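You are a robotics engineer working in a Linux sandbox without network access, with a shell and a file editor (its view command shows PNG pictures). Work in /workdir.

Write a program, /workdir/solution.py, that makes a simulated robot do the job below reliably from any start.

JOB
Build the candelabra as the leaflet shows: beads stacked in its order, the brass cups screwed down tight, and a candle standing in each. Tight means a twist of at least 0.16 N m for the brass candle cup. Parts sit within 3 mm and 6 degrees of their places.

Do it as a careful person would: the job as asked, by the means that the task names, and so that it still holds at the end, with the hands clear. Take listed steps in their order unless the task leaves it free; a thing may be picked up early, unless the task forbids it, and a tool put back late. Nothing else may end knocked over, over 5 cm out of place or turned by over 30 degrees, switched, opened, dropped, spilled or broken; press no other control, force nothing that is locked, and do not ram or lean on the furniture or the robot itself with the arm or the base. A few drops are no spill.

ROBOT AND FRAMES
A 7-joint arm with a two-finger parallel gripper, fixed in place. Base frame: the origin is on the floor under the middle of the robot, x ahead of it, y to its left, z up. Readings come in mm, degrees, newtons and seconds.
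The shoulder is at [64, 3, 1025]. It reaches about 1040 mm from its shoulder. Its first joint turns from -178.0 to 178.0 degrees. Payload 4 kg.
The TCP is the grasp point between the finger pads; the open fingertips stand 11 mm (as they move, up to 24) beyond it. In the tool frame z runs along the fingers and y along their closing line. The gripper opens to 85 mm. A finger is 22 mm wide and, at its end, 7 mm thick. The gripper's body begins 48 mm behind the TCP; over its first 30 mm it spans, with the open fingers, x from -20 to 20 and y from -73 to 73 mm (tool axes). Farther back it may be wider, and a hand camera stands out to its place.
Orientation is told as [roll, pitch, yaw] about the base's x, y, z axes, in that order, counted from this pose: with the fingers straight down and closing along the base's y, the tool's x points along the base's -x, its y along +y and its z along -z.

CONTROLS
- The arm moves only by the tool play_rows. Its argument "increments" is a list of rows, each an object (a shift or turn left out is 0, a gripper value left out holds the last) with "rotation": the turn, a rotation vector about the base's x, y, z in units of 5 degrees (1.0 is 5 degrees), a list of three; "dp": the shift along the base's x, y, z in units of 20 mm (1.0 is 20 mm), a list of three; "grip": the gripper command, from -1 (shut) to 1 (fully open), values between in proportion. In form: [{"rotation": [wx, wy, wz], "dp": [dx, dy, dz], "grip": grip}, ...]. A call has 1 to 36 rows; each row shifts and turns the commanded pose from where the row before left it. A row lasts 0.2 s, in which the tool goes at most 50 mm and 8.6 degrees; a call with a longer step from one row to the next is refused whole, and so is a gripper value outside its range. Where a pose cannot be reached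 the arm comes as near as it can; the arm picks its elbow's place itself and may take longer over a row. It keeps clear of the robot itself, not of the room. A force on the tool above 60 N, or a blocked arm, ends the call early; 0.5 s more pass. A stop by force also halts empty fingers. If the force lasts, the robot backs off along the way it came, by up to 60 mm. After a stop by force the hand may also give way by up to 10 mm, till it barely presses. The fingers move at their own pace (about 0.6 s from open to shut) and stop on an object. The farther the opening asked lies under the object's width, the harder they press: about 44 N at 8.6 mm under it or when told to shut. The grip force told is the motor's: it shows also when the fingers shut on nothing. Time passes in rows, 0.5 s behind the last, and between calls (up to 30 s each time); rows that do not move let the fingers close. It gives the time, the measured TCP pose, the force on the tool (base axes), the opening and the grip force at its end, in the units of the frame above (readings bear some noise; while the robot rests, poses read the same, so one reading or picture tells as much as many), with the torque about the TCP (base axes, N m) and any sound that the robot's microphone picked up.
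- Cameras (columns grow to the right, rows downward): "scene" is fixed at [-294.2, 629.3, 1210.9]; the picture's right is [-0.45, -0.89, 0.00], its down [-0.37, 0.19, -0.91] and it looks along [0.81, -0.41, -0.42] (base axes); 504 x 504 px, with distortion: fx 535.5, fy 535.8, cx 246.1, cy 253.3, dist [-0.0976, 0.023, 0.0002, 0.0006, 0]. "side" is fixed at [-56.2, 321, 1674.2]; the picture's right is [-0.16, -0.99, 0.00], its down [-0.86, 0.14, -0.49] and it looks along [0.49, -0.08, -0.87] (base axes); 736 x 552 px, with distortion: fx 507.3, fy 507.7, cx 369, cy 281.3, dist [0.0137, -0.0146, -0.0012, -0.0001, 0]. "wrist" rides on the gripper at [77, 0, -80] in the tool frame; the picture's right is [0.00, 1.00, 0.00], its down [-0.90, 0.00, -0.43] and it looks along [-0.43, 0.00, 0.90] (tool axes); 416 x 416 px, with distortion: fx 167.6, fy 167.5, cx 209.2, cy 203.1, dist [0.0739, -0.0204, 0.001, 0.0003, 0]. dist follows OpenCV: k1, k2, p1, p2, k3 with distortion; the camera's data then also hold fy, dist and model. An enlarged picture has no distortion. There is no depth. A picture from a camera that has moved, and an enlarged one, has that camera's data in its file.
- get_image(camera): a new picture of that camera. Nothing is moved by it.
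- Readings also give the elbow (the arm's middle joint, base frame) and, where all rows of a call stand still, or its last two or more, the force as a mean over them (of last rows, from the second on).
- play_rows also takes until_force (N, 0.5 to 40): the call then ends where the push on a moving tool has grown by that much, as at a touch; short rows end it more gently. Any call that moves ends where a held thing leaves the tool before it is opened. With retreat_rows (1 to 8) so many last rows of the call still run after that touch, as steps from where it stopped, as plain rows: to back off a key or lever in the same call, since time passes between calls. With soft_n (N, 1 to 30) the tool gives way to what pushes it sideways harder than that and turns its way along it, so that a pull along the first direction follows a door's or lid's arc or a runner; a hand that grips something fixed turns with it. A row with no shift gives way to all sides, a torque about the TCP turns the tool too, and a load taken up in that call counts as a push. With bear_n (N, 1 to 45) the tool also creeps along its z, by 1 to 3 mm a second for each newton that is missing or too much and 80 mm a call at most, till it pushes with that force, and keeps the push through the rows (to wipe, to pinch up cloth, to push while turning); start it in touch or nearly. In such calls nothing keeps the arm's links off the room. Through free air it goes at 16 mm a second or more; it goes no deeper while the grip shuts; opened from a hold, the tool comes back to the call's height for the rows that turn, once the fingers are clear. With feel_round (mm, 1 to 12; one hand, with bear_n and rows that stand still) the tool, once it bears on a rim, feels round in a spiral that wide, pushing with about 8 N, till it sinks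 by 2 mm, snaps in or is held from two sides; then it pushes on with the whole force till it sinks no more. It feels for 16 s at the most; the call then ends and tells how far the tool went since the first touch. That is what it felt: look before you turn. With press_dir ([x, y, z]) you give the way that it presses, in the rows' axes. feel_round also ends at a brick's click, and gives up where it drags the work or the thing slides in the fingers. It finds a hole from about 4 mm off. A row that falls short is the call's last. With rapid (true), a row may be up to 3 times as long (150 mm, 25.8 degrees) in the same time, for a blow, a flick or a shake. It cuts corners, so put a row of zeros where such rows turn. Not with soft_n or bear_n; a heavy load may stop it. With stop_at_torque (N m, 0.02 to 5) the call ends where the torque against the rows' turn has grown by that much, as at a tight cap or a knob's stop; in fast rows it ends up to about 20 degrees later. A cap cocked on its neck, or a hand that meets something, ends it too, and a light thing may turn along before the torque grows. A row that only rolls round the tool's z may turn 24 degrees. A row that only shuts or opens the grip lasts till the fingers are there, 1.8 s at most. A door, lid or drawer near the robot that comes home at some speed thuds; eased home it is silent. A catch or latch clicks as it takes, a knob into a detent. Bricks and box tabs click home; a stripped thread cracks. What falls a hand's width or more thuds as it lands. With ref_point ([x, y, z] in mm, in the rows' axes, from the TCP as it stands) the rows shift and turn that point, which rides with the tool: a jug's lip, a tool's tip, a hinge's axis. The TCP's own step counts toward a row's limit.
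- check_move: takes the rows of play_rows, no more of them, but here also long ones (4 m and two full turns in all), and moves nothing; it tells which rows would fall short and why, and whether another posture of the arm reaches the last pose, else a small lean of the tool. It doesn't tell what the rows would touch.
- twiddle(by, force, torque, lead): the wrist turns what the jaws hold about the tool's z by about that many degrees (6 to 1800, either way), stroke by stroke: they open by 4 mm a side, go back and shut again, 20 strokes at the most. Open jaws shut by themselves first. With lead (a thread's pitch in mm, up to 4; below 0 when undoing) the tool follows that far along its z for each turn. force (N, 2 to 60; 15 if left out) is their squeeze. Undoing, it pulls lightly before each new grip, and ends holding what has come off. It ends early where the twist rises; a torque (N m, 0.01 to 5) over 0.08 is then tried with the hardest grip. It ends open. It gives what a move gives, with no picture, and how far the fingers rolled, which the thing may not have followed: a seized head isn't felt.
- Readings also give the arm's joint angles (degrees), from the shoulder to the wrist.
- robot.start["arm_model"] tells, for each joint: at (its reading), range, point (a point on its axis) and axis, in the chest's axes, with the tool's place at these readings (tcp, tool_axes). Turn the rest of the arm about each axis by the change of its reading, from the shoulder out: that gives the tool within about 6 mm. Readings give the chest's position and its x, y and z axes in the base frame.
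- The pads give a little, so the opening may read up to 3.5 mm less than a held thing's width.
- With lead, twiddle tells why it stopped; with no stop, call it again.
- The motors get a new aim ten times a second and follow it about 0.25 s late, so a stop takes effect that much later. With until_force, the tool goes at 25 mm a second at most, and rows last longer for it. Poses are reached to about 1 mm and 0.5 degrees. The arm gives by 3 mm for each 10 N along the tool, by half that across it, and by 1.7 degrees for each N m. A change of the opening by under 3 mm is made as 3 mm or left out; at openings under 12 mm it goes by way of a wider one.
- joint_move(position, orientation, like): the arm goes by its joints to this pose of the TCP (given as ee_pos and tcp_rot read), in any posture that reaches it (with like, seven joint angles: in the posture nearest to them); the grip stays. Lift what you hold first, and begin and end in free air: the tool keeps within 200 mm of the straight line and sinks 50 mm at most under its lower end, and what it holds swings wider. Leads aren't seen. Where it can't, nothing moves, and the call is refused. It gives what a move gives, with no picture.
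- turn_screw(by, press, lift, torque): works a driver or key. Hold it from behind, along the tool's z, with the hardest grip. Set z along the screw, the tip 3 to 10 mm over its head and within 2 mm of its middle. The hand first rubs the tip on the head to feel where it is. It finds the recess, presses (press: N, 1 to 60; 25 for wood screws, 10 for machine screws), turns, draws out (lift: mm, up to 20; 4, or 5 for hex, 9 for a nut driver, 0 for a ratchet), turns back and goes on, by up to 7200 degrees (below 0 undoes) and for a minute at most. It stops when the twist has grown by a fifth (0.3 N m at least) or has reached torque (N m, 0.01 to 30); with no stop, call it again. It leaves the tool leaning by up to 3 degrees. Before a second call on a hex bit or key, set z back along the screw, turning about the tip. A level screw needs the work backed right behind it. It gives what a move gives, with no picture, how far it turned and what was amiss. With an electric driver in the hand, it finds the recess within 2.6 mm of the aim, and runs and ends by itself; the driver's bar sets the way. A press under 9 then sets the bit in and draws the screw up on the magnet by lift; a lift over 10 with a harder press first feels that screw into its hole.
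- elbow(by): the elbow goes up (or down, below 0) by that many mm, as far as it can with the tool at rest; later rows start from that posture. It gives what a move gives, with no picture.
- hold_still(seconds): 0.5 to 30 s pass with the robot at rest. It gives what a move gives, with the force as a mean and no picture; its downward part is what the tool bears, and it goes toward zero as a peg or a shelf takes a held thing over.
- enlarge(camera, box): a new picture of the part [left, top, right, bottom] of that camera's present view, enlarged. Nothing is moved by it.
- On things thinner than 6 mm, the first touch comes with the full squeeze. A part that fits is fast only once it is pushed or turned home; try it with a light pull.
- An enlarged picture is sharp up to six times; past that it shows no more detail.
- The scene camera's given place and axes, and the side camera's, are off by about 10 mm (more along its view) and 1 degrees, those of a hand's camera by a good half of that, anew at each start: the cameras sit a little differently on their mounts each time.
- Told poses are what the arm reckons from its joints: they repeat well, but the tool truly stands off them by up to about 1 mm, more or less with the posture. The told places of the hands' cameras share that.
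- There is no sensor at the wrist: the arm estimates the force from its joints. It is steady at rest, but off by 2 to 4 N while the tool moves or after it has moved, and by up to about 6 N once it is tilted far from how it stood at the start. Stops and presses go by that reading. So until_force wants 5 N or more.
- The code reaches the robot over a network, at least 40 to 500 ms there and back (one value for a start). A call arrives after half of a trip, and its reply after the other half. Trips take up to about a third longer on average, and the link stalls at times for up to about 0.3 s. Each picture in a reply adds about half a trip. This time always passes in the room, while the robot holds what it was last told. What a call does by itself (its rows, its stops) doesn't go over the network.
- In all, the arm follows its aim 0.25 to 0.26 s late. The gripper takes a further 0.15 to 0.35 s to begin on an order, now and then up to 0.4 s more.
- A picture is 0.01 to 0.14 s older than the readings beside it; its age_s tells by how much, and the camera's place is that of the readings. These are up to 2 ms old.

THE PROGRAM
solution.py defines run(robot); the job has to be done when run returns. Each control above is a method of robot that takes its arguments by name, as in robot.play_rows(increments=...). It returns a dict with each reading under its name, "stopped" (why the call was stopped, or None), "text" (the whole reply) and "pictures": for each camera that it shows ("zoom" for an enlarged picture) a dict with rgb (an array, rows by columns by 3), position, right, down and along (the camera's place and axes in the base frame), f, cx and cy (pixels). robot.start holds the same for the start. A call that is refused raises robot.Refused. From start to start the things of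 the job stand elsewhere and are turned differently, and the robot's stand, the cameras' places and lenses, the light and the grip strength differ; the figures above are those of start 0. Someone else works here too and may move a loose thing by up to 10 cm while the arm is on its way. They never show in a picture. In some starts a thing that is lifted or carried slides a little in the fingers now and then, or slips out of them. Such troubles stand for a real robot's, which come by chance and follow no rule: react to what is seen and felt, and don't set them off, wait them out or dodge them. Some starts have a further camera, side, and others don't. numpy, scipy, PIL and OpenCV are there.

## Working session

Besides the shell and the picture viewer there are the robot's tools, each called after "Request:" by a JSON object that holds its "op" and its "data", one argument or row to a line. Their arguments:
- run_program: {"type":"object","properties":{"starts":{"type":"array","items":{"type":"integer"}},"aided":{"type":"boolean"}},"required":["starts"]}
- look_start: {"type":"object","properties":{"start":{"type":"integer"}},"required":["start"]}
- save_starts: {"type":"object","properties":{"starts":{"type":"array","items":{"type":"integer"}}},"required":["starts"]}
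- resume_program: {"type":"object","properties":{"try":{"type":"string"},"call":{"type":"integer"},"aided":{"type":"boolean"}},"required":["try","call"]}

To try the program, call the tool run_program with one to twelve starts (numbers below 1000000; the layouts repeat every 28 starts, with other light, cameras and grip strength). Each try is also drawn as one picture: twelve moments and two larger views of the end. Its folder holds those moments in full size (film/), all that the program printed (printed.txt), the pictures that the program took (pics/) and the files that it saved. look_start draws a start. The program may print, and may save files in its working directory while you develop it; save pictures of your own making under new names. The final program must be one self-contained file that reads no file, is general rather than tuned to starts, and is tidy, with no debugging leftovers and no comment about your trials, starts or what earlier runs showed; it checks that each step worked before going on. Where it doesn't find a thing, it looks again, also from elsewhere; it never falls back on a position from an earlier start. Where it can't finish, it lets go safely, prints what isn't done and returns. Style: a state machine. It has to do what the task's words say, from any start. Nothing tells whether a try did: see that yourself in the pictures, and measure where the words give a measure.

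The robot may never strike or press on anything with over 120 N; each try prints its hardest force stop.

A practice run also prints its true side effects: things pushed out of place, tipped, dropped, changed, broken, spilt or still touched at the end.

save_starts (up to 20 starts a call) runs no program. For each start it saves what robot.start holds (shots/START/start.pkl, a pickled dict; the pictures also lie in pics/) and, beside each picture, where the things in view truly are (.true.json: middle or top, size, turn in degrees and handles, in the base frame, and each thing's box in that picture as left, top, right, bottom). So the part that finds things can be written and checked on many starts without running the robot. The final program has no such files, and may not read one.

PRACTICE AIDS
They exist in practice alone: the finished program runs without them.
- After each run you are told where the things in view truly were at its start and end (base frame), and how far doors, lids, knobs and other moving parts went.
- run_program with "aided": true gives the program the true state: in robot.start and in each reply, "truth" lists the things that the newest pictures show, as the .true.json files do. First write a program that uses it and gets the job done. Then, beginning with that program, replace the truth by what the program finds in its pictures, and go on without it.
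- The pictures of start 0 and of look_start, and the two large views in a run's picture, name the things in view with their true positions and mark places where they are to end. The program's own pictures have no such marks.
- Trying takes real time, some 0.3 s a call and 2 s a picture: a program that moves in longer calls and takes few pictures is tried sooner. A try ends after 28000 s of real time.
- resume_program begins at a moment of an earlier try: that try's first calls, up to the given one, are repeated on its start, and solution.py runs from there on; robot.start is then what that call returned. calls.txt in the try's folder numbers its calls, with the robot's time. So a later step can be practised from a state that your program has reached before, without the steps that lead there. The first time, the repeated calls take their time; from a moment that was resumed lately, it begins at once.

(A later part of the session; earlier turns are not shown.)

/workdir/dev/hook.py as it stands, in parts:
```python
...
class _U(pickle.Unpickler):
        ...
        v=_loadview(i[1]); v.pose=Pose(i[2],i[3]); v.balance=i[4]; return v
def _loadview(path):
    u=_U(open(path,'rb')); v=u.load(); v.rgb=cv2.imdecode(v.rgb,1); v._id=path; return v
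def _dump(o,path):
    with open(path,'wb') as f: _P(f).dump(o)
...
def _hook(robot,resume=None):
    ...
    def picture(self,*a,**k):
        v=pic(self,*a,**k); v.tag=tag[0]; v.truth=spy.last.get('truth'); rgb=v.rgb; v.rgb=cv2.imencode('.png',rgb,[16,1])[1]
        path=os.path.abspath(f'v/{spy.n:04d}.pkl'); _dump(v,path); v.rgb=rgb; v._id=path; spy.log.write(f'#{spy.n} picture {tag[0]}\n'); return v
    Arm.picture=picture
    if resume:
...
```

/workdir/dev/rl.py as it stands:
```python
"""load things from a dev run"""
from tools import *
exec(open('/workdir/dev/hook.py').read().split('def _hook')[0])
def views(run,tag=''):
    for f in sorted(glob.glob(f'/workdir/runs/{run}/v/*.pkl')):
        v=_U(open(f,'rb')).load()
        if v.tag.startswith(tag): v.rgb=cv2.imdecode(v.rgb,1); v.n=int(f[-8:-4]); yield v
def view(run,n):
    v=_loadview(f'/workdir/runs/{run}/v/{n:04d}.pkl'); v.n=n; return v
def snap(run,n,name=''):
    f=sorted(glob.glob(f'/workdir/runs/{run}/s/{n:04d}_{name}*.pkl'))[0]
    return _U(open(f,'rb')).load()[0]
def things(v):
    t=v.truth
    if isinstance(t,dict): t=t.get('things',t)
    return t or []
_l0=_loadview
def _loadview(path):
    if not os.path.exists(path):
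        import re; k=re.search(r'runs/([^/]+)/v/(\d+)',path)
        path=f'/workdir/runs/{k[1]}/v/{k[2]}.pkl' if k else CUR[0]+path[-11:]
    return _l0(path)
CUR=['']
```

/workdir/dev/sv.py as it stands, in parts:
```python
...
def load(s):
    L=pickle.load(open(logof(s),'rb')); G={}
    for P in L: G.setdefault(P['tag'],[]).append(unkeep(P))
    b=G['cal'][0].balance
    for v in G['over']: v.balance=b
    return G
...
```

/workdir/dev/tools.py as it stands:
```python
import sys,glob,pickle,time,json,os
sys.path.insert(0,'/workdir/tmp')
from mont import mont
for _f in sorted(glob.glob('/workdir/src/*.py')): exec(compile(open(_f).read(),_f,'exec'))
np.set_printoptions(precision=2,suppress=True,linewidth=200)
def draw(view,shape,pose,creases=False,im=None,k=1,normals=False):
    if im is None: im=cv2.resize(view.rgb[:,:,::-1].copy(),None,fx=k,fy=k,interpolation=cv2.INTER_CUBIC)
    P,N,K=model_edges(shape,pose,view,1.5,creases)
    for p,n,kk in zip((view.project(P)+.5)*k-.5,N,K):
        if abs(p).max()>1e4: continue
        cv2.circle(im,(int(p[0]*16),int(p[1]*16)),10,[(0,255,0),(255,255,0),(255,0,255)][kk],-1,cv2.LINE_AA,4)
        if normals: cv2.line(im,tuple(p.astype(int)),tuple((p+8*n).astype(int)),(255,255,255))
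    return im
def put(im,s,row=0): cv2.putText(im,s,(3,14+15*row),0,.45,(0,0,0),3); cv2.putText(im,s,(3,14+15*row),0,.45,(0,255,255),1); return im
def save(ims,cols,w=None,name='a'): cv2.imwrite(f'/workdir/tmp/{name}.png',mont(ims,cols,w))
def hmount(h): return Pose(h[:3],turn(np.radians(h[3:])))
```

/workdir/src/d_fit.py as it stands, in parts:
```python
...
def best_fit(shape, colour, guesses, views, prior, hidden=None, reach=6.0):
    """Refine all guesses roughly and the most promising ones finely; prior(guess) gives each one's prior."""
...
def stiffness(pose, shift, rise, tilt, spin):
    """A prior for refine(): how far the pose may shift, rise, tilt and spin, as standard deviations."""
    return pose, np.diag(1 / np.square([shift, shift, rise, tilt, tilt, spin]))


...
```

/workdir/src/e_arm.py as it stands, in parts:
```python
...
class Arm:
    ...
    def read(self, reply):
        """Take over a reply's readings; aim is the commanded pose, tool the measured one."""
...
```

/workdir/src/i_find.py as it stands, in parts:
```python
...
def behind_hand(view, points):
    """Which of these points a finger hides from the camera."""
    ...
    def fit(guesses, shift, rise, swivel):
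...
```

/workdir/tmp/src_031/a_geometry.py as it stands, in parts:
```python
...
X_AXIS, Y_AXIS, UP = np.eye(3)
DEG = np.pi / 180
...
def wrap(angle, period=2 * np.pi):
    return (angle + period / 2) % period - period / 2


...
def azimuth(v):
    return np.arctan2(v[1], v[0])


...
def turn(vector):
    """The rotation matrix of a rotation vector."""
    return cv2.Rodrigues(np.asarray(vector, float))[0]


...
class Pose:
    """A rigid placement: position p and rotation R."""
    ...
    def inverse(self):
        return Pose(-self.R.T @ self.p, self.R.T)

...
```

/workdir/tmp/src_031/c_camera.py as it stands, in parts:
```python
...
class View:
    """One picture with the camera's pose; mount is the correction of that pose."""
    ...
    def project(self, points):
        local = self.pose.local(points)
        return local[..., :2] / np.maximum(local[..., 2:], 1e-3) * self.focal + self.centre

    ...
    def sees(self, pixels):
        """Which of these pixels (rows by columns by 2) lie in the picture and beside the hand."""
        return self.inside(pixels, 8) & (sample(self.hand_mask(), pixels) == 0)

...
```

```bash
cd /workdir && cat > dev/t52.py <<'E'
from rl import *
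from rl import _U
run=sys.argv[1]; d='/workdir/runs/'+run; CUR[0]=d
snaps=sorted(glob.glob(d+'/s/*.pkl'))
def job_at(n):
    f=[s for s in snaps if int(os.path.basename(s)[:4])>=n]
    return _U(open((f or snaps[-1:])[0],'rb')).load()[0]
for v in views(run):
    if not v.tag.startswith(('check','inspect','carry')): continue
    job=job_at(v.n); base=job.world.base
    out=[]
    for st in job.steps:
        if st.shape.sides and st.done:
            seat=st.seat(base)
            px=v.project(seat.p[None])
            if not v.sees(px).all(): out.append(f'{st.name[:8]}: -'); continue
            def hidden(view,points): return behind_hand(view,points)
            pr=lambda g: stiffness(g,0.4,2.0,1*DEG,20*DEG)
            gs=[seat@Pose(R=turn(UP*s)) for s in np.array([0,1,-1])*2*np.pi/3/st.shape.sides]
            try: fit=best_fit(st.shape,st.part.colour,gs,[v],pr,hidden,4.0)
            except Exception as e: out.append('err'); continue
            l=seat.inverse()@fit.pose
            out.append(f'{st.name[:8]}: {wrap(azimuth(l.R[:,0]),2*np.pi/st.shape.sides)/DEG:5.1f} ({fit.support:.2f})')
    if out: print(v.n,v.tag.ljust(22),' | '.join(out))
E
cd dev && python3 t52.py 038_start118
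```

```text
Traceback (most recent call last):
  File "/workdir/dev/t52.py", line 8, in <module>
    for v in views(run):
             ~~~~~^^^^^
  File "/workdir/dev/rl.py", line 6, in views
    v=_U(open(f,'rb')).load()
  File "<string>", line 20, in persistent_load
  File "/workdir/dev/rl.py", line 22, in _loadview
    return _l0(path)
  File "<string>", line 22, in _loadview
  File "<string>", line 20, in persistent_load
  File "/workdir/dev/rl.py", line 22, in _loadview
    return _l0(path)
  File "<string>", line 22, in _loadview
  File "<string>", line 20, in persistent_load
  File "/workdir/dev/rl.py", line 22, in _loadview
    return _l0(path)
  File "<string>", line 22, in _loadview
  File "<string>", line 20, in persistent_load
  File "/workdir/dev/rl.py", line 22, in _loadview
    return _l0(path)
  File "<string>", line 22, in _loadview
  File "<string>", line 20, in persistent_load
  File "/workdir/dev/rl.py", line 22, in _loadview
    return _l0(path)
  File "<string>", line 22, in _loadview
  File "<string>", line 20, in persistent_load
  File "/workdir/dev/rl.py", line 22, in _loadview
    return _l0(path)
  File "<string>", line 22, in _loadview
  File "<string>", line 20, in persistent_load
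  File "/workdir/dev/rl.py", line 22, in _loadview
    return _l0(path)
  File "<string>", line 22, in _loadview
  File "<string>", line 20, in persistent_load
  File "/workdir/dev/rl.py", line 22, in _loadview
    return _l0(path)
  File "<string>", line 22, in _loadview
  File "<string>", line 20, in persistent_load
  File "/workdir/dev/rl.py", line 22, in _loadview
    return _l0(path)
  File "<string>", line 22, in _loadview
  File "<string>", line 20, in persistent_load
  File "/workdir/dev/rl.py", line 22, in _loadview
    return _l0(path)
  File "<string>", line 22, in _loadview
  File "<string>", line 20, in persistent_load
  File "/workdir/dev/rl.py", line 22, in _loadview
    return _l0(path)
  File "<string>", line 22, in _loadview
  File "<string>", line 20, in persistent_load
  File "/workdir/dev/rl.py", line 22, in _loadview
    return _l0(path)
  File "<string>", line 22, in _loadview
  File "<string>", line 20, in persistent_load
  File "/workdir/dev/rl.py", line 22, in _loadview
    return _l0(path)
  File "<string>", line 22, in _loadview
  File "<string>", line 20, in persistent_load
  File "/workdir/dev/rl.py", line 22, in _loadview
    return _l0(path)
  File "<string>", line 22, in _loadview
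  File "<string>", line 20, in persistent_load
  File "/workdir/dev/rl.py", line 22, in _loadview
    return _l0(path)
  File "<string>", line 22, in _loadview
  File "<string>", line 20, in persistent_load
  File "/workdir/dev/rl.py", line 22, in _loadview
    return _l0(path)
  File "<string>", line 22, in _loadview
  File "<string>", line 20, in persistent_load
  File "/workdir/dev/rl.py", line 22, in _loadview
    return _l0(path)
  File "<string>", line 22, in _loadview
  File "<string>", line 20, in persistent_load
  File "/workdir/dev/rl.py", line 22, in _loadview
    return _l0(path)
  File "<string>", line 22, in _loadview
  File "<string>", line 20, in persistent_load
  File "/workdir/dev/rl.py", line 22, in _loadview
    return _l0(path)
  File "<string>", line 22, in _loadview
  File "<string>", line 20, in persistent_load
  File "/workdir/dev/rl.py", line 22, in _loadview
    return _l0(path)
  File "<string>", line 22, in _loadview
  File "<string>", line 20, in persistent_load
  File "/workdir/dev/rl.py", line 22, in _loadview
    return _l0(path)
  File "<string>", line 22, in _loadview
  File "<string>", line 20, in persistent_load
  File "/workdir/dev/rl.py", line 22, in _loadview
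    return _l0(path)
  File "<string>", line 22, in _loadview
  File "<string>", line 20, in persistent_load
  File "/workdir/dev/rl.py", line 22, in _loadview
    return _l0(path)
  File "<string>", line 22, in _loadview
  File "<string>", line 20, in persistent_load
  File "/workdir/dev/rl.py", line 22, in _loadview
    return _l0(path)
  File "<string>", line 22, in _loadview
  File "<string>", line 20, in persistent_load
  File "/workdir/dev/rl.py", line 22, in _loadview
    return _l0(path)
  File "<string>", line 22, in _loadview
  File "<string>", line 20, in persistent_load
  File "/workdir/dev/rl.py", line 22, in _loadview
    return _l0(path)
  File "<string>", line 22, in _loadview
  File "<string>", line 20, in persistent_load
  File "/workdir/dev/rl.py", line 22, in _loadview
    return _l0(path)
  File "<string>", line 22, in _loadview
  File "<string>", line 20, in persistent_load
  File "/workdir/dev/rl.py", line 22, in _loadview
    return _l0(path)
  File "<string>", line 22, in _loadview
  File "<string>", line 20, in persistent_load
  File "/workdir/dev/rl.py", line 22, in _loadview
    return _l0(path)
  File "<string>", line 22, in _loadview
  File "<string>", line 20, in persistent_load
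  File "/workdir/dev/rl.py", line 22, in _loadview
    return _l0(path)
  File "<string>", line 22, in _loadview
  File "<string>", line 20, in persistent_load
  File "/workdir/dev/rl.py", line 22, in _loadview
    return _l0(path)
  File "<string>", line 22, in _loadview
  File "<string>", line 20, in persistent_load
  File "/workdir/dev/rl.py", line 22, in _loadview
    return _l0(path)
  File "<string>", line 22, in _loadview
  File "<string>", line 20, in persistent_load
  File "/workdir/dev/rl.py", line 22, in _loadview
    return _l0(path)
  File "<string>", line 22, in _loadview
  File "<string>", line 20, in persistent_load
  File "/workdir/dev/rl.py", line 22, in _loadview
    return _l0(path)
  File "<string>", line 22, in _loadview
  File "<string>", line 20, in persistent_load
  File "/workdir/dev/rl.py", line 22, in _loadview
    return _l0(path)
  File "<string>", line 22, in _loadview
  File "<string>", line 20, in persistent_load
  File "/workdir/dev/rl.py", line 22, in _loadview
    return _l0(path)
  File "<string>", line 22, in _loadview
  File "<string>", line 20, in persistent_load
  File "/workdir/dev/rl.py", line 22, in _loadview
    return _l0(path)
  File "<string>", line 22, in _loadview
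  File "<string>", line 20, in persistent_load
  File "/workdir/dev/rl.py", line 22, in _loadview
    return _l0(path)
  File "<string>", line 22, in _loadview
  File "<string>", line 20, in persistent_load
  File "/workdir/dev/rl.py", line 22, in _loadview
    return _l0(path)
  File "<string>", line 22, in _loadview
  File "<string>", line 20, in persistent_load
  File "/workdir/dev/rl.py", line 22, in _loadview
    return _l0(path)
  File "<string>", line 22, in _loadview
  File "<string>", line 20, in persistent_load
  File "/workdir/dev/rl.py", line 22, in _loadview
    return _l0(path)
  File "<string>", line 22, in _loadview
  File "<string>", line 20, in persistent_load
  File "/workdir/dev/rl.py", line 22, in _loadview
    return _l0(path)
  File "<string>", line 22, in _loadview
  File "<string>", line 20, in persistent_load
  File "/workdir/dev/rl.py", line 22, in _loadview
    return _l0(path)
  File "<string>", line 22, in _loadview
  File "<string>", line 20, in persistent_load
  File "/workdir/dev/rl.py", line 22, in _loadview
    return _l0(path)
  File "<string>", line 22, in _loadview
  File "<string>", line 20, in persistent_load
  File "/workdir/dev/rl.py", line 22, in _loadview
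    return _l0(path)
  File "<string>", line 22, in _loadview
  File "<string>", line 20, in persistent_load
  File "/workdir/dev/rl.py", line 22, in _loadview
    return _l0(path)
  File "<string>", line 22, in _loadview
  File "<string>", line 20, in persistent_load
  File "/workdir/dev/rl.py", line 22, in _loadview
    return _l0(path)
  File "<string>", line 22, in _loadview
  File "<string>", line 20, in persistent_load
  File "/workdir/dev/rl.py", line 22, in _loadview
    return _l0(path)
  File "<string>", line 22, in _loadview
  File "<string>", line 20, in persistent_load
  File "/workdir/dev/rl.py", line 22, in _loadview
    return _l0(path)
  File "<string>", line 22, in _loadview
  File "<string>", line 20, in persistent_load
  File "/workdir/dev/rl.py", line 22, in _loadview
    return _l0(path)
  File "<string>", line 22, in _loadview
  File "<string>", line 20, in persistent_load
  File "/workdir/dev/rl.py", line 22, in _loadview
    return _l0(path)
  File "<string>", line 22, in _loadview
  File "<string>", line 20, in persistent_load
  File "/workdir/dev/rl.py", line 22, in _loadview
    return _l0(path)
  File "<string>", line 22, in _loadview
  File "<string>", line 20, in persistent_load
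  File "/workdir/dev/rl.py", line 22, in _loadview
    return _l0(path)
  File "<string>", line 22, in _loadview
  File "<string>", line 20, in persistent_load
  File "/workdir/dev/rl.py", line 22, in _loadview
    return _l0(path)
  File "<string>", line 22, in _loadview
  File "<string>", line 20, in persistent_load
  File "/workdir/dev/rl.py", line 22, in _loadview
    return _l0(path)
  File "<string>", line 22, in _loadview
  File "<string>", line 20, in persistent_load
  File "/workdir/dev/rl.py", line 22, in _loadview
    return _l0(path)
  File "<string>", line 22, in _loadview
  File "<string>", line 20, in persistent_load
  File "/workdir/dev/rl.py", line 22, in _loadview
    return _l0(path)
  File "<string>", line 22, in _loadview
  File "<string>", line 20, in persistent_load
  File "/workdir/dev/rl.py", line 22, in _loadview
    return _l0(path)
  File "<string>", line 22, in _loadview
  File "<string>", line 20, in persistent_load
  File "/workdir/dev/rl.py", line 22, in _loadview
    return _l0(path)
  File "<string>", line 22, in _loadview
  File "<string>", line 20, in persistent_load
  File "/workdir/dev/rl.py", line 22, in _loadview
    return _l0(path)
  File "<string>", line 22, in _loadview
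  File "<string>", line 20, in persistent_load
  File "/workdir/dev/rl.py", line 22, in _loadview
    return _l0(path)
  File "<string>", line 22, in _loadview
  File "<string>", line 20, in persistent_load
  File "/workdir/dev/rl.py", line 22, in _loadview
    return _l0(path)
  File "<string>", line 22, in _loadview
  File "<string>", line 20, in persistent_load
  File "/workdir/dev/rl.py", line 22, in _loadview
    return _l0(path)
  File "<string>", line 22, in _loadview
  File "<string>", line 20, in persistent_load
  File "/workdir/dev/rl.py", line 22, in _loadview
    return _l0(path)
  File "<string>", line 22, in _loadview
  File "<string>", line 20, in persistent_load
  File "/workdir/dev/rl.py", line 22, in _loadview
    return _l0(path)
  File "<string>", line 22, in _loadview
  File "<string>", line 20, in persistent_load
  File "/workdir/dev/rl.py", line 22, in _loadview
    return _l0(path)
  File "<string>", line 22, in _loadview
  File "<string>", line 20, in persistent_load
  File "/workdir/dev/rl.py", line 22, in _loadview
    return _l0(path)
  File "<string>", line 22, in _loadview
  File "<string>", line 20, in persistent_load
  File "/workdir/dev/rl.py", line 22, in _loadview
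    return _l0(path)
  File "<string>", line 22, in _loadview
  File "<string>", line 20, in persistent_load
  File "/workdir/dev/rl.py", line 22, in _loadview
    return _l0(path)
  File "<string>", line 22, in _loadview
  File "<string>", line 20, in persistent_load
  File "/workdir/dev/rl.py", line 22, in _loadview
    return _l0(path)
  File "<string>", line 22, in _loadview
  File "<string>", line 20, in persistent_load
  File "/workdir/dev/rl.py", line 22, in _loadview
    return _l0(path)
  File "<string>", line 22, in _loadview
  File "<string>", line 20, in persistent_load
  File "/workdir/dev/rl.py", line 22, in _loadview
    return _l0(path)
  File "<string>", line 22, in _loadview
  File "<string>", line 20, in persistent_load
  File "/workdir/dev/rl.py", line 22, in _loadview
    return _l0(path)
  File "<string>", line 22, in _loadview
  File "<string>", line 20, in persistent_load
  File "/workdir/dev/rl.py", line 22, in _loadview
    return _l0(path)
  File "<string>", line 22, in _loadview
  File "<string>", line 20, in persistent_load
  File "/workdir/dev/rl.py", line 22, in _loadview
    return _l0(path)
  File "<string>", line 22, in _loadview
  File "<string>", line 20, in persistent_load
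  File "/workdir/dev/rl.py", line 22, in _loadview
    return _l0(path)
  File "<string>", line 22, in _loadview
  File "<string>", line 20, in persistent_load
  File "/workdir/dev/rl.py", line 22, in _loadview
    return _l0(path)
  File "<string>", line 22, in _loadview
  File "<string>", line 20, in persistent_load
  File "/workdir/dev/rl.py", line 22, in _loadview
    return _l0(path)
  File "<string>", line 22, in _loadview
  File "<string>", line 20, in persistent_load
  File "/workdir/dev/rl.py", line 22, in _loadview
    return _l0(path)
  File "<string>", line 22, in _loadview
  File "<string>", line 20, in persistent_load
  File "/workdir/dev/rl.py", line 22, in _loadview
    return _l0(path)
  File "<string>", line 22, in _loadview
  File "<string>", line 20, in persistent_load
  File "/workdir/dev/rl.py", line 22, in _loadview
    return _l0(path)
  File "<string>", line 22, in _loadview
  File "<string>", line 20, in persistent_load
  File "/workdir/dev/rl.py", line 22, in _loadview
    return _l0(path)
  File "<string>", line 22, in _loadview
  File "<string>", line 20, in persistent_load
  File "/workdir/dev/rl.py", line 22, in _loadview
    return _l0(path)
  File "<string>", line 22, in _loadview
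  File "<string>", line 20, in persistent_load
  File "/workdir/dev/rl.py", line 22, in _loadview
    return _l0(path)
  File "<string>", line 22, in _loadview
  File "<string>", line 20, in persistent_load
  File "/workdir/dev/rl.py", line 22, in _loadview
    return _l0(path)
  File "<string>", line 22, in _loadview
  File "<string>", line 20, in persistent_load
  File "/workdir/dev/rl.py", line 22, in _loadview
    return _l0(path)
  File "<string>", line 22, in _loadview
  File "<string>", line 20, in persistent_load
  File "/workdir/dev/rl.py", line 22, in _loadview
    return _l0(path)
  File "<string>", line 22, in _loadview
  File "<string>", line 20, in persistent_load
  File "/workdir/dev/rl.py", line 22, in _loadview
    return _l0(path)
  File "<string>", line 22, in _loadview
  File "<string>", line 20, in persistent_load
  File "/workdir/dev/rl.py", line 22, in _loadview
    return _l0(path)
  File "<string>", line 22, in _loadview
  File "<string>", line 20, in persistent_load
  File "/workdir/dev/rl.py", line 22, in _loadview
    return _l0(path)
  File "<string>", line 22, in _loadview
  File "<string>", line 20, in persistent_load
  File "/workdir/dev/rl.py", line 22, in _loadview
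    return _l0(path)
  File "<string>", line 22, in _loadview
  File "<string>", line 20, in persistent_load
  File "/workdir/dev/rl.py", line 22, in _loadview
    return _l0(path)
  File "<string>", line 22, in _loadview
  File "<string>", line 20, in persistent_load
  File "/workdir/dev/rl.py", line 22, in _loadview
< truncated lines 377-966 >
... File "<string>", line 22, in _loadview
  File "<string>", line 20, in persistent_load
  File "/workdir/dev/rl.py", line 22, in _loadview
    return _l0(path)
  File "<string>", line 22, in _loadview
  File "<string>", line 20, in persistent_load
  File "/workdir/dev/rl.py", line 22, in _loadview
    return _l0(path)
  File "<string>", line 22, in _loadview
  File "<string>", line 20, in persistent_load
  File "/workdir/dev/rl.py", line 22, in _loadview
    return _l0(path)
  File "<string>", line 22, in _loadview
  File "<string>", line 20, in persistent_load
  File "/workdir/dev/rl.py", line 22, in _loadview
    return _l0(path)
  File "<string>", line 22, in _loadview
  File "<string>", line 20, in persistent_load
  File "/workdir/dev/rl.py", line 22, in _loadview
    return _l0(path)
  File "<string>", line 22, in _loadview
  File "<string>", line 20, in persistent_load
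  File "/workdir/dev/rl.py", line 22, in _loadview
    return _l0(path)
  File "<string>", line 22, in _loadview
  File "<string>", line 20, in persistent_load
  File "/workdir/dev/rl.py", line 22, in _loadview
    return _l0(path)
  File "<string>", line 22, in _loadview
  File "<string>", line 20, in persistent_load
  File "/workdir/dev/rl.py", line 22, in _loadview
    return _l0(path)
  File "<string>", line 22, in _loadview
  File "<string>", line 20, in persistent_load
  File "/workdir/dev/rl.py", line 22, in _loadview
    return _l0(path)
  File "<string>", line 22, in _loadview
  File "<string>", line 20, in persistent_load
  File "/workdir/dev/rl.py", line 22, in _loadview
    return _l0(path)
  File "<string>", line 22, in _loadview
  File "<string>", line 20, in persistent_load
  File "/workdir/dev/rl.py", line 22, in _loadview
    return _l0(path)
  File "<string>", line 22, in _loadview
  File "<string>", line 20, in persistent_load
  File "/workdir/dev/rl.py", line 22, in _loadview
    return _l0(path)
  File "<string>", line 22, in _loadview
  File "<string>", line 20, in persistent_load
  File "/workdir/dev/rl.py", line 22, in _loadview
    return _l0(path)
  File "<string>", line 22, in _loadview
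  File "<string>", line 20, in persistent_load
  File "/workdir/dev/rl.py", line 22, in _loadview
    return _l0(path)
  File "<string>", line 22, in _loadview
  File "<string>", line 20, in persistent_load
  File "/workdir/dev/rl.py", line 22, in _loadview
    return _l0(path)
  File "<string>", line 22, in _loadview
  File "<string>", line 20, in persistent_load
  File "/workdir/dev/rl.py", line 22, in _loadview
    return _l0(path)
  File "<string>", line 22, in _loadview
  File "<string>", line 20, in persistent_load
  File "/workdir/dev/rl.py", line 22, in _loadview
    return _l0(path)
  File "<string>", line 22, in _loadview
  File "<string>", line 20, in persistent_load
  File "/workdir/dev/rl.py", line 22, in _loadview
    return _l0(path)
  File "<string>", line 22, in _loadview
  File "<string>", line 20, in persistent_load
  File "/workdir/dev/rl.py", line 22, in _loadview
    return _l0(path)
  File "<string>", line 22, in _loadview
  File "<string>", line 20, in persistent_load
  File "/workdir/dev/rl.py", line 22, in _loadview
    return _l0(path)
  File "<string>", line 22, in _loadview
  File "<string>", line 20, in persistent_load
  File "/workdir/dev/rl.py", line 22, in _loadview
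    return _l0(path)
  File "<string>", line 22, in _loadview
  File "<string>", line 20, in persistent_load
  File "/workdir/dev/rl.py", line 22, in _loadview
    return _l0(path)
  File "<string>", line 22, in _loadview
  File "<string>", line 20, in persistent_load
  File "/workdir/dev/rl.py", line 22, in _loadview
    return _l0(path)
  File "<string>", line 22, in _loadview
  File "<string>", line 20, in persistent_load
  File "/workdir/dev/rl.py", line 22, in _loadview
    return _l0(path)
  File "<string>", line 22, in _loadview
  File "<string>", line 20, in persistent_load
  File "/workdir/dev/rl.py", line 22, in _loadview
    return _l0(path)
  File "<string>", line 22, in _loadview
  File "<string>", line 20, in persistent_load
  File "/workdir/dev/rl.py", line 22, in _loadview
    return _l0(path)
  File "<string>", line 22, in _loadview
  File "<string>", line 20, in persistent_load
  File "/workdir/dev/rl.py", line 22, in _loadview
    return _l0(path)
  File "<string>", line 22, in _loadview
  File "<string>", line 20, in persistent_load
  File "/workdir/dev/rl.py", line 22, in _loadview
    return _l0(path)
  File "<string>", line 22, in _loadview
  File "<string>", line 20, in persistent_load
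  File "/workdir/dev/rl.py", line 22, in _loadview
    return _l0(path)
  File "<string>", line 22, in _loadview
  File "<string>", line 20, in persistent_load
  File "/workdir/dev/rl.py", line 22, in _loadview
    return _l0(path)
  File "<string>", line 22, in _loadview
  File "<string>", line 20, in persistent_load
  File "/workdir/dev/rl.py", line 22, in _loadview
    return _l0(path)
  File "<string>", line 22, in _loadview
  File "<string>", line 20, in persistent_load
  File "/workdir/dev/rl.py", line 22, in _loadview
    return _l0(path)
  File "<string>", line 22, in _loadview
  File "<string>", line 20, in persistent_load
  File "/workdir/dev/rl.py", line 22, in _loadview
    return _l0(path)
  File "<string>", line 22, in _loadview
  File "<string>", line 20, in persistent_load
  File "/workdir/dev/rl.py", line 22, in _loadview
    return _l0(path)
  File "<string>", line 22, in _loadview
  File "<string>", line 20, in persistent_load
  File "/workdir/dev/rl.py", line 22, in _loadview
    return _l0(path)
  File "<string>", line 22, in _loadview
  File "<string>", line 20, in persistent_load
  File "/workdir/dev/rl.py", line 22, in _loadview
    return _l0(path)
  File "<string>", line 22, in _loadview
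  File "<string>", line 20, in persistent_load
  File "/workdir/dev/rl.py", line 22, in _loadview
    return _l0(path)
  File "<string>", line 22, in _loadview
  File "<string>", line 20, in persistent_load
  File "/workdir/dev/rl.py", line 22, in _loadview
    return _l0(path)
  File "<string>", line 22, in _loadview
  File "<string>", line 20, in persistent_load
  File "/workdir/dev/rl.py", line 22, in _loadview
    return _l0(path)
  File "<string>", line 22, in _loadview
  File "<string>", line 20, in persistent_load
  File "/workdir/dev/rl.py", line 22, in _loadview
    return _l0(path)
  File "<string>", line 22, in _loadview
  File "<string>", line 20, in persistent_load
  File "/workdir/dev/rl.py", line 22, in _loadview
    return _l0(path)
  File "<string>", line 22, in _loadview
  File "<string>", line 20, in persistent_load
  File "/workdir/dev/rl.py", line 22, in _loadview
    return _l0(path)
  File "<string>", line 22, in _loadview
  File "<string>", line 20, in persistent_load
  File "/workdir/dev/rl.py", line 22, in _loadview
    return _l0(path)
  File "<string>", line 22, in _loadview
  File "<string>", line 20, in persistent_load
  File "/workdir/dev/rl.py", line 22, in _loadview
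    return _l0(path)
  File "<string>", line 22, in _loadview
  File "<string>", line 20, in persistent_load
  File "/workdir/dev/rl.py", line 22, in _loadview
    return _l0(path)
  File "<string>", line 22, in _loadview
  File "<string>", line 20, in persistent_load
  File "/workdir/dev/rl.py", line 22, in _loadview
    return _l0(path)
  File "<string>", line 22, in _loadview
  File "<string>", line 20, in persistent_load
  File "/workdir/dev/rl.py", line 22, in _loadview
    return _l0(path)
  File "<string>", line 22, in _loadview
  File "<string>", line 20, in persistent_load
  File "/workdir/dev/rl.py", line 22, in _loadview
    return _l0(path)
  File "<string>", line 22, in _loadview
  File "<string>", line 20, in persistent_load
  File "/workdir/dev/rl.py", line 22, in _loadview
    return _l0(path)
  File "<string>", line 22, in _loadview
  File "<string>", line 20, in persistent_load
  File "/workdir/dev/rl.py", line 22, in _loadview
    return _l0(path)
  File "<string>", line 22, in _loadview
  File "<string>", line 20, in persistent_load
  File "/workdir/dev/rl.py", line 22, in _loadview
    return _l0(path)
  File "<string>", line 22, in _loadview
  File "<string>", line 20, in persistent_load
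  File "/workdir/dev/rl.py", line 22, in _loadview
    return _l0(path)
  File "<string>", line 22, in _loadview
  File "<string>", line 20, in persistent_load
  File "/workdir/dev/rl.py", line 22, in _loadview
    return _l0(path)
  File "<string>", line 22, in _loadview
  File "<string>", line 20, in persistent_load
  File "/workdir/dev/rl.py", line 22, in _loadview
    return _l0(path)
  File "<string>", line 22, in _loadview
  File "<string>", line 20, in persistent_load
  File "/workdir/dev/rl.py", line 22, in _loadview
    return _l0(path)
  File "<string>", line 22, in _loadview
  File "<string>", line 20, in persistent_load
  File "/workdir/dev/rl.py", line 22, in _loadview
    return _l0(path)
  File "<string>", line 22, in _loadview
  File "<string>", line 20, in persistent_load
  File "/workdir/dev/rl.py", line 22, in _loadview
    return _l0(path)
  File "<string>", line 22, in _loadview
  File "<string>", line 20, in persistent_load
  File "/workdir/dev/rl.py", line 22, in _loadview
    return _l0(path)
  File "<string>", line 22, in _loadview
  File "<string>", line 20, in persistent_load
  File "/workdir/dev/rl.py", line 22, in _loadview
    return _l0(path)
  File "<string>", line 22, in _loadview
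  File "<string>", line 20, in persistent_load
  File "/workdir/dev/rl.py", line 22, in _loadview
    return _l0(path)
  File "<string>", line 22, in _loadview
  File "<string>", line 20, in persistent_load
  File "/workdir/dev/rl.py", line 22, in _loadview
    return _l0(path)
  File "<string>", line 22, in _loadview
  File "<string>", line 20, in persistent_load
  File "/workdir/dev/rl.py", line 22, in _loadview
    return _l0(path)
  File "<string>", line 22, in _loadview
  File "<string>", line 20, in persistent_load
  File "/workdir/dev/rl.py", line 22, in _loadview
    return _l0(path)
  File "<string>", line 22, in _loadview
  File "<string>", line 20, in persistent_load
  File "/workdir/dev/rl.py", line 22, in _loadview
    return _l0(path)
  File "<string>", line 22, in _loadview
  File "<string>", line 20, in persistent_load
  File "/workdir/dev/rl.py", line 22, in _loadview
    return _l0(path)
  File "<string>", line 22, in _loadview
  File "<string>", line 20, in persistent_load
  File "/workdir/dev/rl.py", line 22, in _loadview
    return _l0(path)
  File "<string>", line 22, in _loadview
  File "<string>", line 20, in persistent_load
  File "/workdir/dev/rl.py", line 22, in _loadview
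    return _l0(path)
  File "<string>", line 22, in _loadview
  File "<string>", line 20, in persistent_load
  File "/workdir/dev/rl.py", line 22, in _loadview
    return _l0(path)
  File "<string>", line 22, in _loadview
  File "<string>", line 20, in persistent_load
  File "/workdir/dev/rl.py", line 22, in _loadview
    return _l0(path)
  File "<string>", line 22, in _loadview
  File "<string>", line 20, in persistent_load
  File "/workdir/dev/rl.py", line 22, in _loadview
    return _l0(path)
  File "<string>", line 22, in _loadview
  File "<string>", line 20, in persistent_load
  File "/workdir/dev/rl.py", line 22, in _loadview
    return _l0(path)
  File "<string>", line 22, in _loadview
  File "<string>", line 20, in persistent_load
  File "/workdir/dev/rl.py", line 22, in _loadview
    return _l0(path)
  File "<string>", line 22, in _loadview
  File "<string>", line 20, in persistent_load
  File "/workdir/dev/rl.py", line 22, in _loadview
    return _l0(path)
  File "<string>", line 22, in _loadview
  File "<string>", line 20, in persistent_load
  File "/workdir/dev/rl.py", line 22, in _loadview
    return _l0(path)
  File "<string>", line 22, in _loadview
  File "<string>", line 20, in persistent_load
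  File "/workdir/dev/rl.py", line 22, in _loadview
    return _l0(path)
  File "<string>", line 22, in _loadview
  File "<string>", line 20, in persistent_load
  File "/workdir/dev/rl.py", line 22, in _loadview
    return _l0(path)
  File "<string>", line 22, in _loadview
  File "<string>", line 20, in persistent_load
  File "/workdir/dev/rl.py", line 22, in _loadview
    return _l0(path)
  File "<string>", line 22, in _loadview
  File "<string>", line 20, in persistent_load
  File "/workdir/dev/rl.py", line 22, in _loadview
    return _l0(path)
  File "<string>", line 22, in _loadview
  File "<string>", line 20, in persistent_load
  File "/workdir/dev/rl.py", line 22, in _loadview
    return _l0(path)
  File "<string>", line 22, in _loadview
  File "<string>", line 20, in persistent_load
  File "/workdir/dev/rl.py", line 22, in _loadview
    return _l0(path)
  File "<string>", line 22, in _loadview
  File "<string>", line 20, in persistent_load
  File "/workdir/dev/rl.py", line 22, in _loadview
    return _l0(path)
  File "<string>", line 22, in _loadview
  File "<string>", line 20, in persistent_load
  File "/workdir/dev/rl.py", line 22, in _loadview
    return _l0(path)
  File "<string>", line 22, in _loadview
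  File "<string>", line 20, in persistent_load
  File "/workdir/dev/rl.py", line 22, in _loadview
    return _l0(path)
  File "<string>", line 22, in _loadview
  File "<string>", line 20, in persistent_load
  File "/workdir/dev/rl.py", line 22, in _loadview
    return _l0(path)
  File "<string>", line 22, in _loadview
  File "<string>", line 20, in persistent_load
  File "/workdir/dev/rl.py", line 22, in _loadview
    return _l0(path)
  File "<string>", line 22, in _loadview
  File "<string>", line 20, in persistent_load
  File "/workdir/dev/rl.py", line 22, in _loadview
    return _l0(path)
  File "<string>", line 22, in _loadview
  File "<string>", line 20, in persistent_load
  File "/workdir/dev/rl.py", line 22, in _loadview
    return _l0(path)
  File "<string>", line 22, in _loadview
  File "<string>", line 20, in persistent_load
  File "/workdir/dev/rl.py", line 22, in _loadview
    return _l0(path)
  File "<string>", line 22, in _loadview
  File "<string>", line 20, in persistent_load
  File "/workdir/dev/rl.py", line 22, in _loadview
    return _l0(path)
  File "<string>", line 22, in _loadview
  File "<string>", line 20, in persistent_load
  File "/workdir/dev/rl.py", line 22, in _loadview
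    return _l0(path)
  File "<string>", line 22, in _loadview
  File "<string>", line 20, in persistent_load
  File "/workdir/dev/rl.py", line 22, in _loadview
    return _l0(path)
  File "<string>", line 22, in _loadview
  File "<string>", line 20, in persistent_load
  File "/workdir/dev/rl.py", line 22, in _loadview
    return _l0(path)
  File "<string>", line 22, in _loadview
  File "<string>", line 20, in persistent_load
  File "/workdir/dev/rl.py", line 19, in _loadview
    if not os.path.exists(path):
           ~~~~~~~~~~~~~~^^^^^^
RecursionError: maximum recursion depth exceeded
```

```bash
cd /workdir && python3 - <<'E'
s=open('dev/hook.py').read()
s=s.replace("v=pic(self,*a,**k); v.tag=tag[0];","v=pic(self,*a,**k)\n        if hasattr(v,'_id'): return v\n        v.tag=tag[0];")
open('dev/hook.py','w').write(s)
s=open('dev/rl.py').read()
s=s.replace("        v=_U(open(f,'rb')).load()\n","        if os.path.getsize(f)<5000: continue\n        v=_U(open(f,'rb')).load()\n")
s=s.replace("def _loadview(path):\n","def _loadview(path):\n    if os.path.exists(path) and os.path.getsize(path)<5000: return View.__new__(View)\n")
open('dev/rl.py','w').write(s)
E
cd dev && python3 t52.py 038_start118 2>&1 | tail -50 | cut -c1-200
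```

```text
Traceback (most recent call last):
  File "/workdir/dev/t52.py", line 16, in <module>
    if not v.sees(px).all(): out.append(f'{st.name[:8]}: -'); continue
           ~~~~~~^^^^
  File "/workdir/src/c_camera.py", line 47, in sees
    return self.inside(pixels, 8) & (sample(self.hand_mask(), pixels) == 0)
                                     ~~~~~~^^^^^^^^^^^^^^^^^^^^^^^^^^
  File "/workdir/src/c_camera.py", line 82, in sample
    return cv2.remap(image, pixels.astype(np.float32), None, cv2.INTER_LINEAR)
           ~~~~~~~~~^^^^^^^^^^^^^^^^^^^^^^^^^^^^^^^^^^^^^^^^^^^^^^^^^^^^^^^^^^
cv2.error: OpenCV(4.12.0) /io/opencv/modules/imgproc/src/imgwarp.cpp:1821: error: (-215:Assertion failed) ((map1.type() == CV_32FC2 || map1.type() == CV_16SC2) && map2.empty()) || (map1.type() == CV_3
```

```bash
cd /workdir/dev && sed -i 's/px=v.project(seat.p\[None\])/px=v.project(seat.p[None,None])/' t52.py && python3 t52.py 038_start118 2>&1 | tail -50 | cut -c1-200
```

```text
121 check red cone         purple h: -
133 carry yellow ball      purple h: -
134 carry yellow ball      purple h:  -0.1 (0.79)
141 check yellow ball      purple h: -
155 carry pink ball        purple h: -
156 carry pink ball        purple h:   0.0 (0.80)
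163 check pink ball        purple h:   0.1 (0.48)
175 carry yellow cube      purple h: -
176 carry yellow cube      purple h:   0.3 (0.44)
211 carry red disc         purple h: - | yellow c: -
212 carry red disc         purple h:  -1.2 (0.48) | yellow c: -
219 check red disc         purple h: - | yellow c: -
264 carry green cube       purple h: - | yellow c:  -0.0 (0.00)
265 carry green cube       purple h:   0.1 (0.47) | yellow c:  -0.0 (0.00)
267 carry green cube       purple h: - | yellow c:  -7.5 (0.02)
268 carry green cube       purple h:   0.4 (0.48) | yellow c:  -0.0 (0.00)
275 check green cube       purple h:   0.1 (0.53) | yellow c: - | green cu:   0.3 (0.91)
288 carry blue disc        purple h: - | yellow c:  -6.2 (0.50) | green cu: -
289 carry blue disc        purple h:   1.6 (0.47) | yellow c:  -7.3 (0.70) | green cu:  -0.6 (0.88)
296 check blue disc        purple h: - | yellow c: -10.0 (0.12) | green cu: -
324 carry orange disc      purple h:   0.0 (0.28) | yellow c: - | green cu:   1.0 (0.58)
325 carry orange disc      purple h:   0.8 (0.43) | yellow c:  -7.5 (0.10) | green cu:   2.4 (0.58)
332 check orange disc      purple h:   0.6 (0.35) | yellow c: - | green cu:  -1.4 (0.06)
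345 carry white hexagon    purple h: - | yellow c:  30.0 (0.00) | green cu: -
346 carry white hexagon    purple h: - | yellow c:  -7.5 (0.08) | green cu: -
353 check white hexagon    purple h:   0.3 (0.60) | yellow c:  -7.6 (0.13) | green cu: - | white he:  -0.0 (0.99)
366 carry blue ball        purple h: - | yellow c: - | green cu: - | white he: -
367 carry blue ball        purple h:   0.4 (0.49) | yellow c:  -8.8 (0.13) | green cu:  -1.8 (0.07) | white he:   0.3 (1.00)
374 check blue ball        purple h:   1.9 (0.26) | yellow c: - | green cu:  -3.7 (0.11) | white he: -
386 carry cup              purple h: - | yellow c: - | green cu: - | white he: -
387 carry cup              purple h: - | yellow c: - | green cu: - | white he: -
506 check cup              purple h:  -0.8 (0.77) | yellow c: - | green cu: - | white he: -
519 carry cup              purple h: - | yellow c: - | green cu: - | white he:  -0.6 (0.58)
520 carry cup              purple h:   0.2 (0.38) | yellow c:  -7.0 (0.06) | green cu:  -2.1 (0.05) | white he:  -0.5 (0.75)
639 check cup              purple h: - | yellow c:  -7.5 (0.08) | green cu: - | white he:  -0.5 (0.71)
651 carry cup              purple h: - | yellow c: - | green cu: - | white he: -
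668 carry cup              purple h: - | yellow c: - | green cu: - | white he: -
685 carry cup              purple h: - | yellow c: - | green cu: - | white he: -
686 carry cup              purple h:   0.1 (0.41) | yellow c: - | green cu:  -2.1 (0.04) | white he: -
876 check cup              purple h:  -0.2 (0.37) | yellow c:  -7.7 (0.24) | green cu:  -2.6 (0.06) | white he:  -1.0 (1.00)
888 carry candle           purple h:   0.8 (0.43) | yellow c: - | green cu:  -0.8 (0.14) | white he: -
889 carry candle           purple h:   0.8 (0.44) | yellow c:  -7.4 (0.38) | green cu:  -1.0 (0.13) | white he: -
896 check candle           purple h:   0.7 (0.45) | yellow c: - | green cu:  -0.1 (0.10) | white he: -
908 carry candle           purple h:   2.5 (0.43) | yellow c: -43.9 (0.12) | green cu:  -1.0 (0.29) | white he:  -0.9 (0.65)
909 carry candle           purple h:   1.4 (0.46) | yellow c: -36.3 (0.09) | green cu:  -1.3 (0.29) | white he:  -0.7 (0.67)
916 check candle           purple h:   0.6 (0.43) | yellow c:  41.9 (0.08) | green cu:  -1.4 (0.16) | white he:  -0.6 (0.63)
929 carry candle           purple h:  -1.5 (0.34) | yellow c: -39.0 (0.10) | green cu:  30.0 (0.00) | white he:  -0.4 (0.63)
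930 carry candle           purple h:   2.1 (0.33) | yellow c:  40.0 (0.08) | green cu:  -2.9 (0.00) | white he:  -0.8 (0.65)
937 check candle           purple h:  -0.1 (0.29) | yellow c:  43.0 (0.06) | green cu:   0.0 (0.00) | white he:  -1.3 (0.54)
939 inspect                purple h:   0.7 (0.27) | yellow c: -22.4 (0.08) | green cu:  -0.2 (0.33) | white he:  -2.4 (0.27)
```

```bash
cd /workdir && grep -n "def plan_grasp" -A32 src/j_plan.py; grep -n "def next_viewpoint" -B28 -A22 src/j_plan.py
```

```text
205:def plan_grasp(arm, room, shape, pose, sites):
206-    """The first of the sites that a part can be brought to, and the best of the first few grasps for it; or None."""
207-    pick = functools.cache(functools.partial(best_pick, arm, room, shape, pose))
208-    for site in sites:
209-        best, to_beat, count = None, np.inf, 0
210-        for cost, hold in holds(shape):
211-            if cost + 1.0 >= to_beat or count >= 6:
212-                break
213-            if site.entry and hold.axis[2] > -0.3:
214-                continue
215-            grasp = pick(hold)
216-            placing = grasp and cost + grasp.cost < to_beat and best_placing(arm, room, shape, hold, site)
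217-            if placing:
218-                count += 1
219-                if cost + grasp.cost + placing.cost < to_beat:
220-                    best, to_beat = grasp, cost + grasp.cost + placing.cost
221-        if best:
222-            return site, best
223-    return None
224-
225-
226-def rough_grasp(arm, room, shape, pose):
227-    """The tool pose and the opening for taking a part across whatever side the jaws can get at, or None."""
228-    corners, options = pose.apply(shape.corners), []
229-    for way, lean, depth in itertools.product(range(0, 360, 10), range(-60, 61, 10), (8, 3)):
230-        R = tool_rotation(way * DEG, lean * DEG)
231-        across = (corners - pose.p) @ R[:, 1]
232-        width, left, right = (np.ptp(corners @ turn(UP * off * DEG) @ R[:, 1]) for off in (0, -5, 5))
233-        width = np.ceil(width)
234-        if width > 65:
235-            continue
236-        tool = Pose(pose.p + R @ [0, (across.min() + across.max()) / 2, depth - fingertip(width)], R)
237-        tool = room.off_the_floor(tool, width, 1.5)
17-            pose = aimed(turn(tilt) @ tool_rotation(outward + spin * DEG), point, distance)
18-            if (slant(pose, point) < most_slant and pose.p[2] > lowest and arm.reaches(pose)
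19-                    and room.clearance(pose, FULL_OPENING) > 26):
20-                poses.append(pose)
21-                break
22-    if not poses:
23-        raise Trouble("no place to look from")
24-    return poses
25-
26-
27-def slant(tool, point):
28-    """How far from straight down the camera sees point."""
29-    return angle_between((tool @ CAMERA).p - point, UP)
30-
31-
32-def varied(poses, point, count):
33-    """So many of these poses, turned as differently as they come; the first looks straight down at point."""
34-    def spread(chosen):
35-        rotations = np.array([pose.R for pose in chosen])
36-        rotations -= rotations.mean(0)
37-        return np.linalg.det(np.einsum("nij,nik->jk", rotations, rotations) + 0.02 * np.eye(3))
38-
39-    chosen = [min(poses, key=lambda pose: slant(pose, point))]
40-    while len(chosen) < min(count, len(poses)):
41-        chosen.append(max((pose for pose in poses if pose not in chosen), key=lambda pose: spread(chosen + [pose])))
42-    return chosen
43-
44-
45:def next_viewpoint(arm, room, point, distance, earlier, surroundings):
46-    """A handy pose that sees point past its surroundings, from another side than the earlier views."""
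47-    here = arm.coordinates(arm.aim, arm.joints[6])
48-
49-    def cost(pose):
50-        eye, change = (pose @ CAMERA).p, arm.coordinates(pose) - here
51-        apart = min((angle_between(eye - point, view.pose.p - point) for view in earlier), default=np.pi)
52-        return (abs(change[5]) / 2 + norm(change[3:5]) / 2 + abs(slant(pose, point) - 22 * DEG) * 2
53-                + norm(eye - point) / 150 + min(surroundings.blocking(eye, point) / 20, 4)
54-                + max(0, 36 * DEG - apart) * 8)
55-
56-    return min(viewpoints(arm, room, point, distance * np.array([1, 1.3, 1.7])), key=cost)
57-
58-
59-@dataclass
60-class Site:
61-    """Where a part is to go: any of these poses, reached along -up; the last stretch, entry, is guided."""
62-
63-    poses: list
64-    up: np.ndarray
65-    entry: float = 0.0
66-
67-
```

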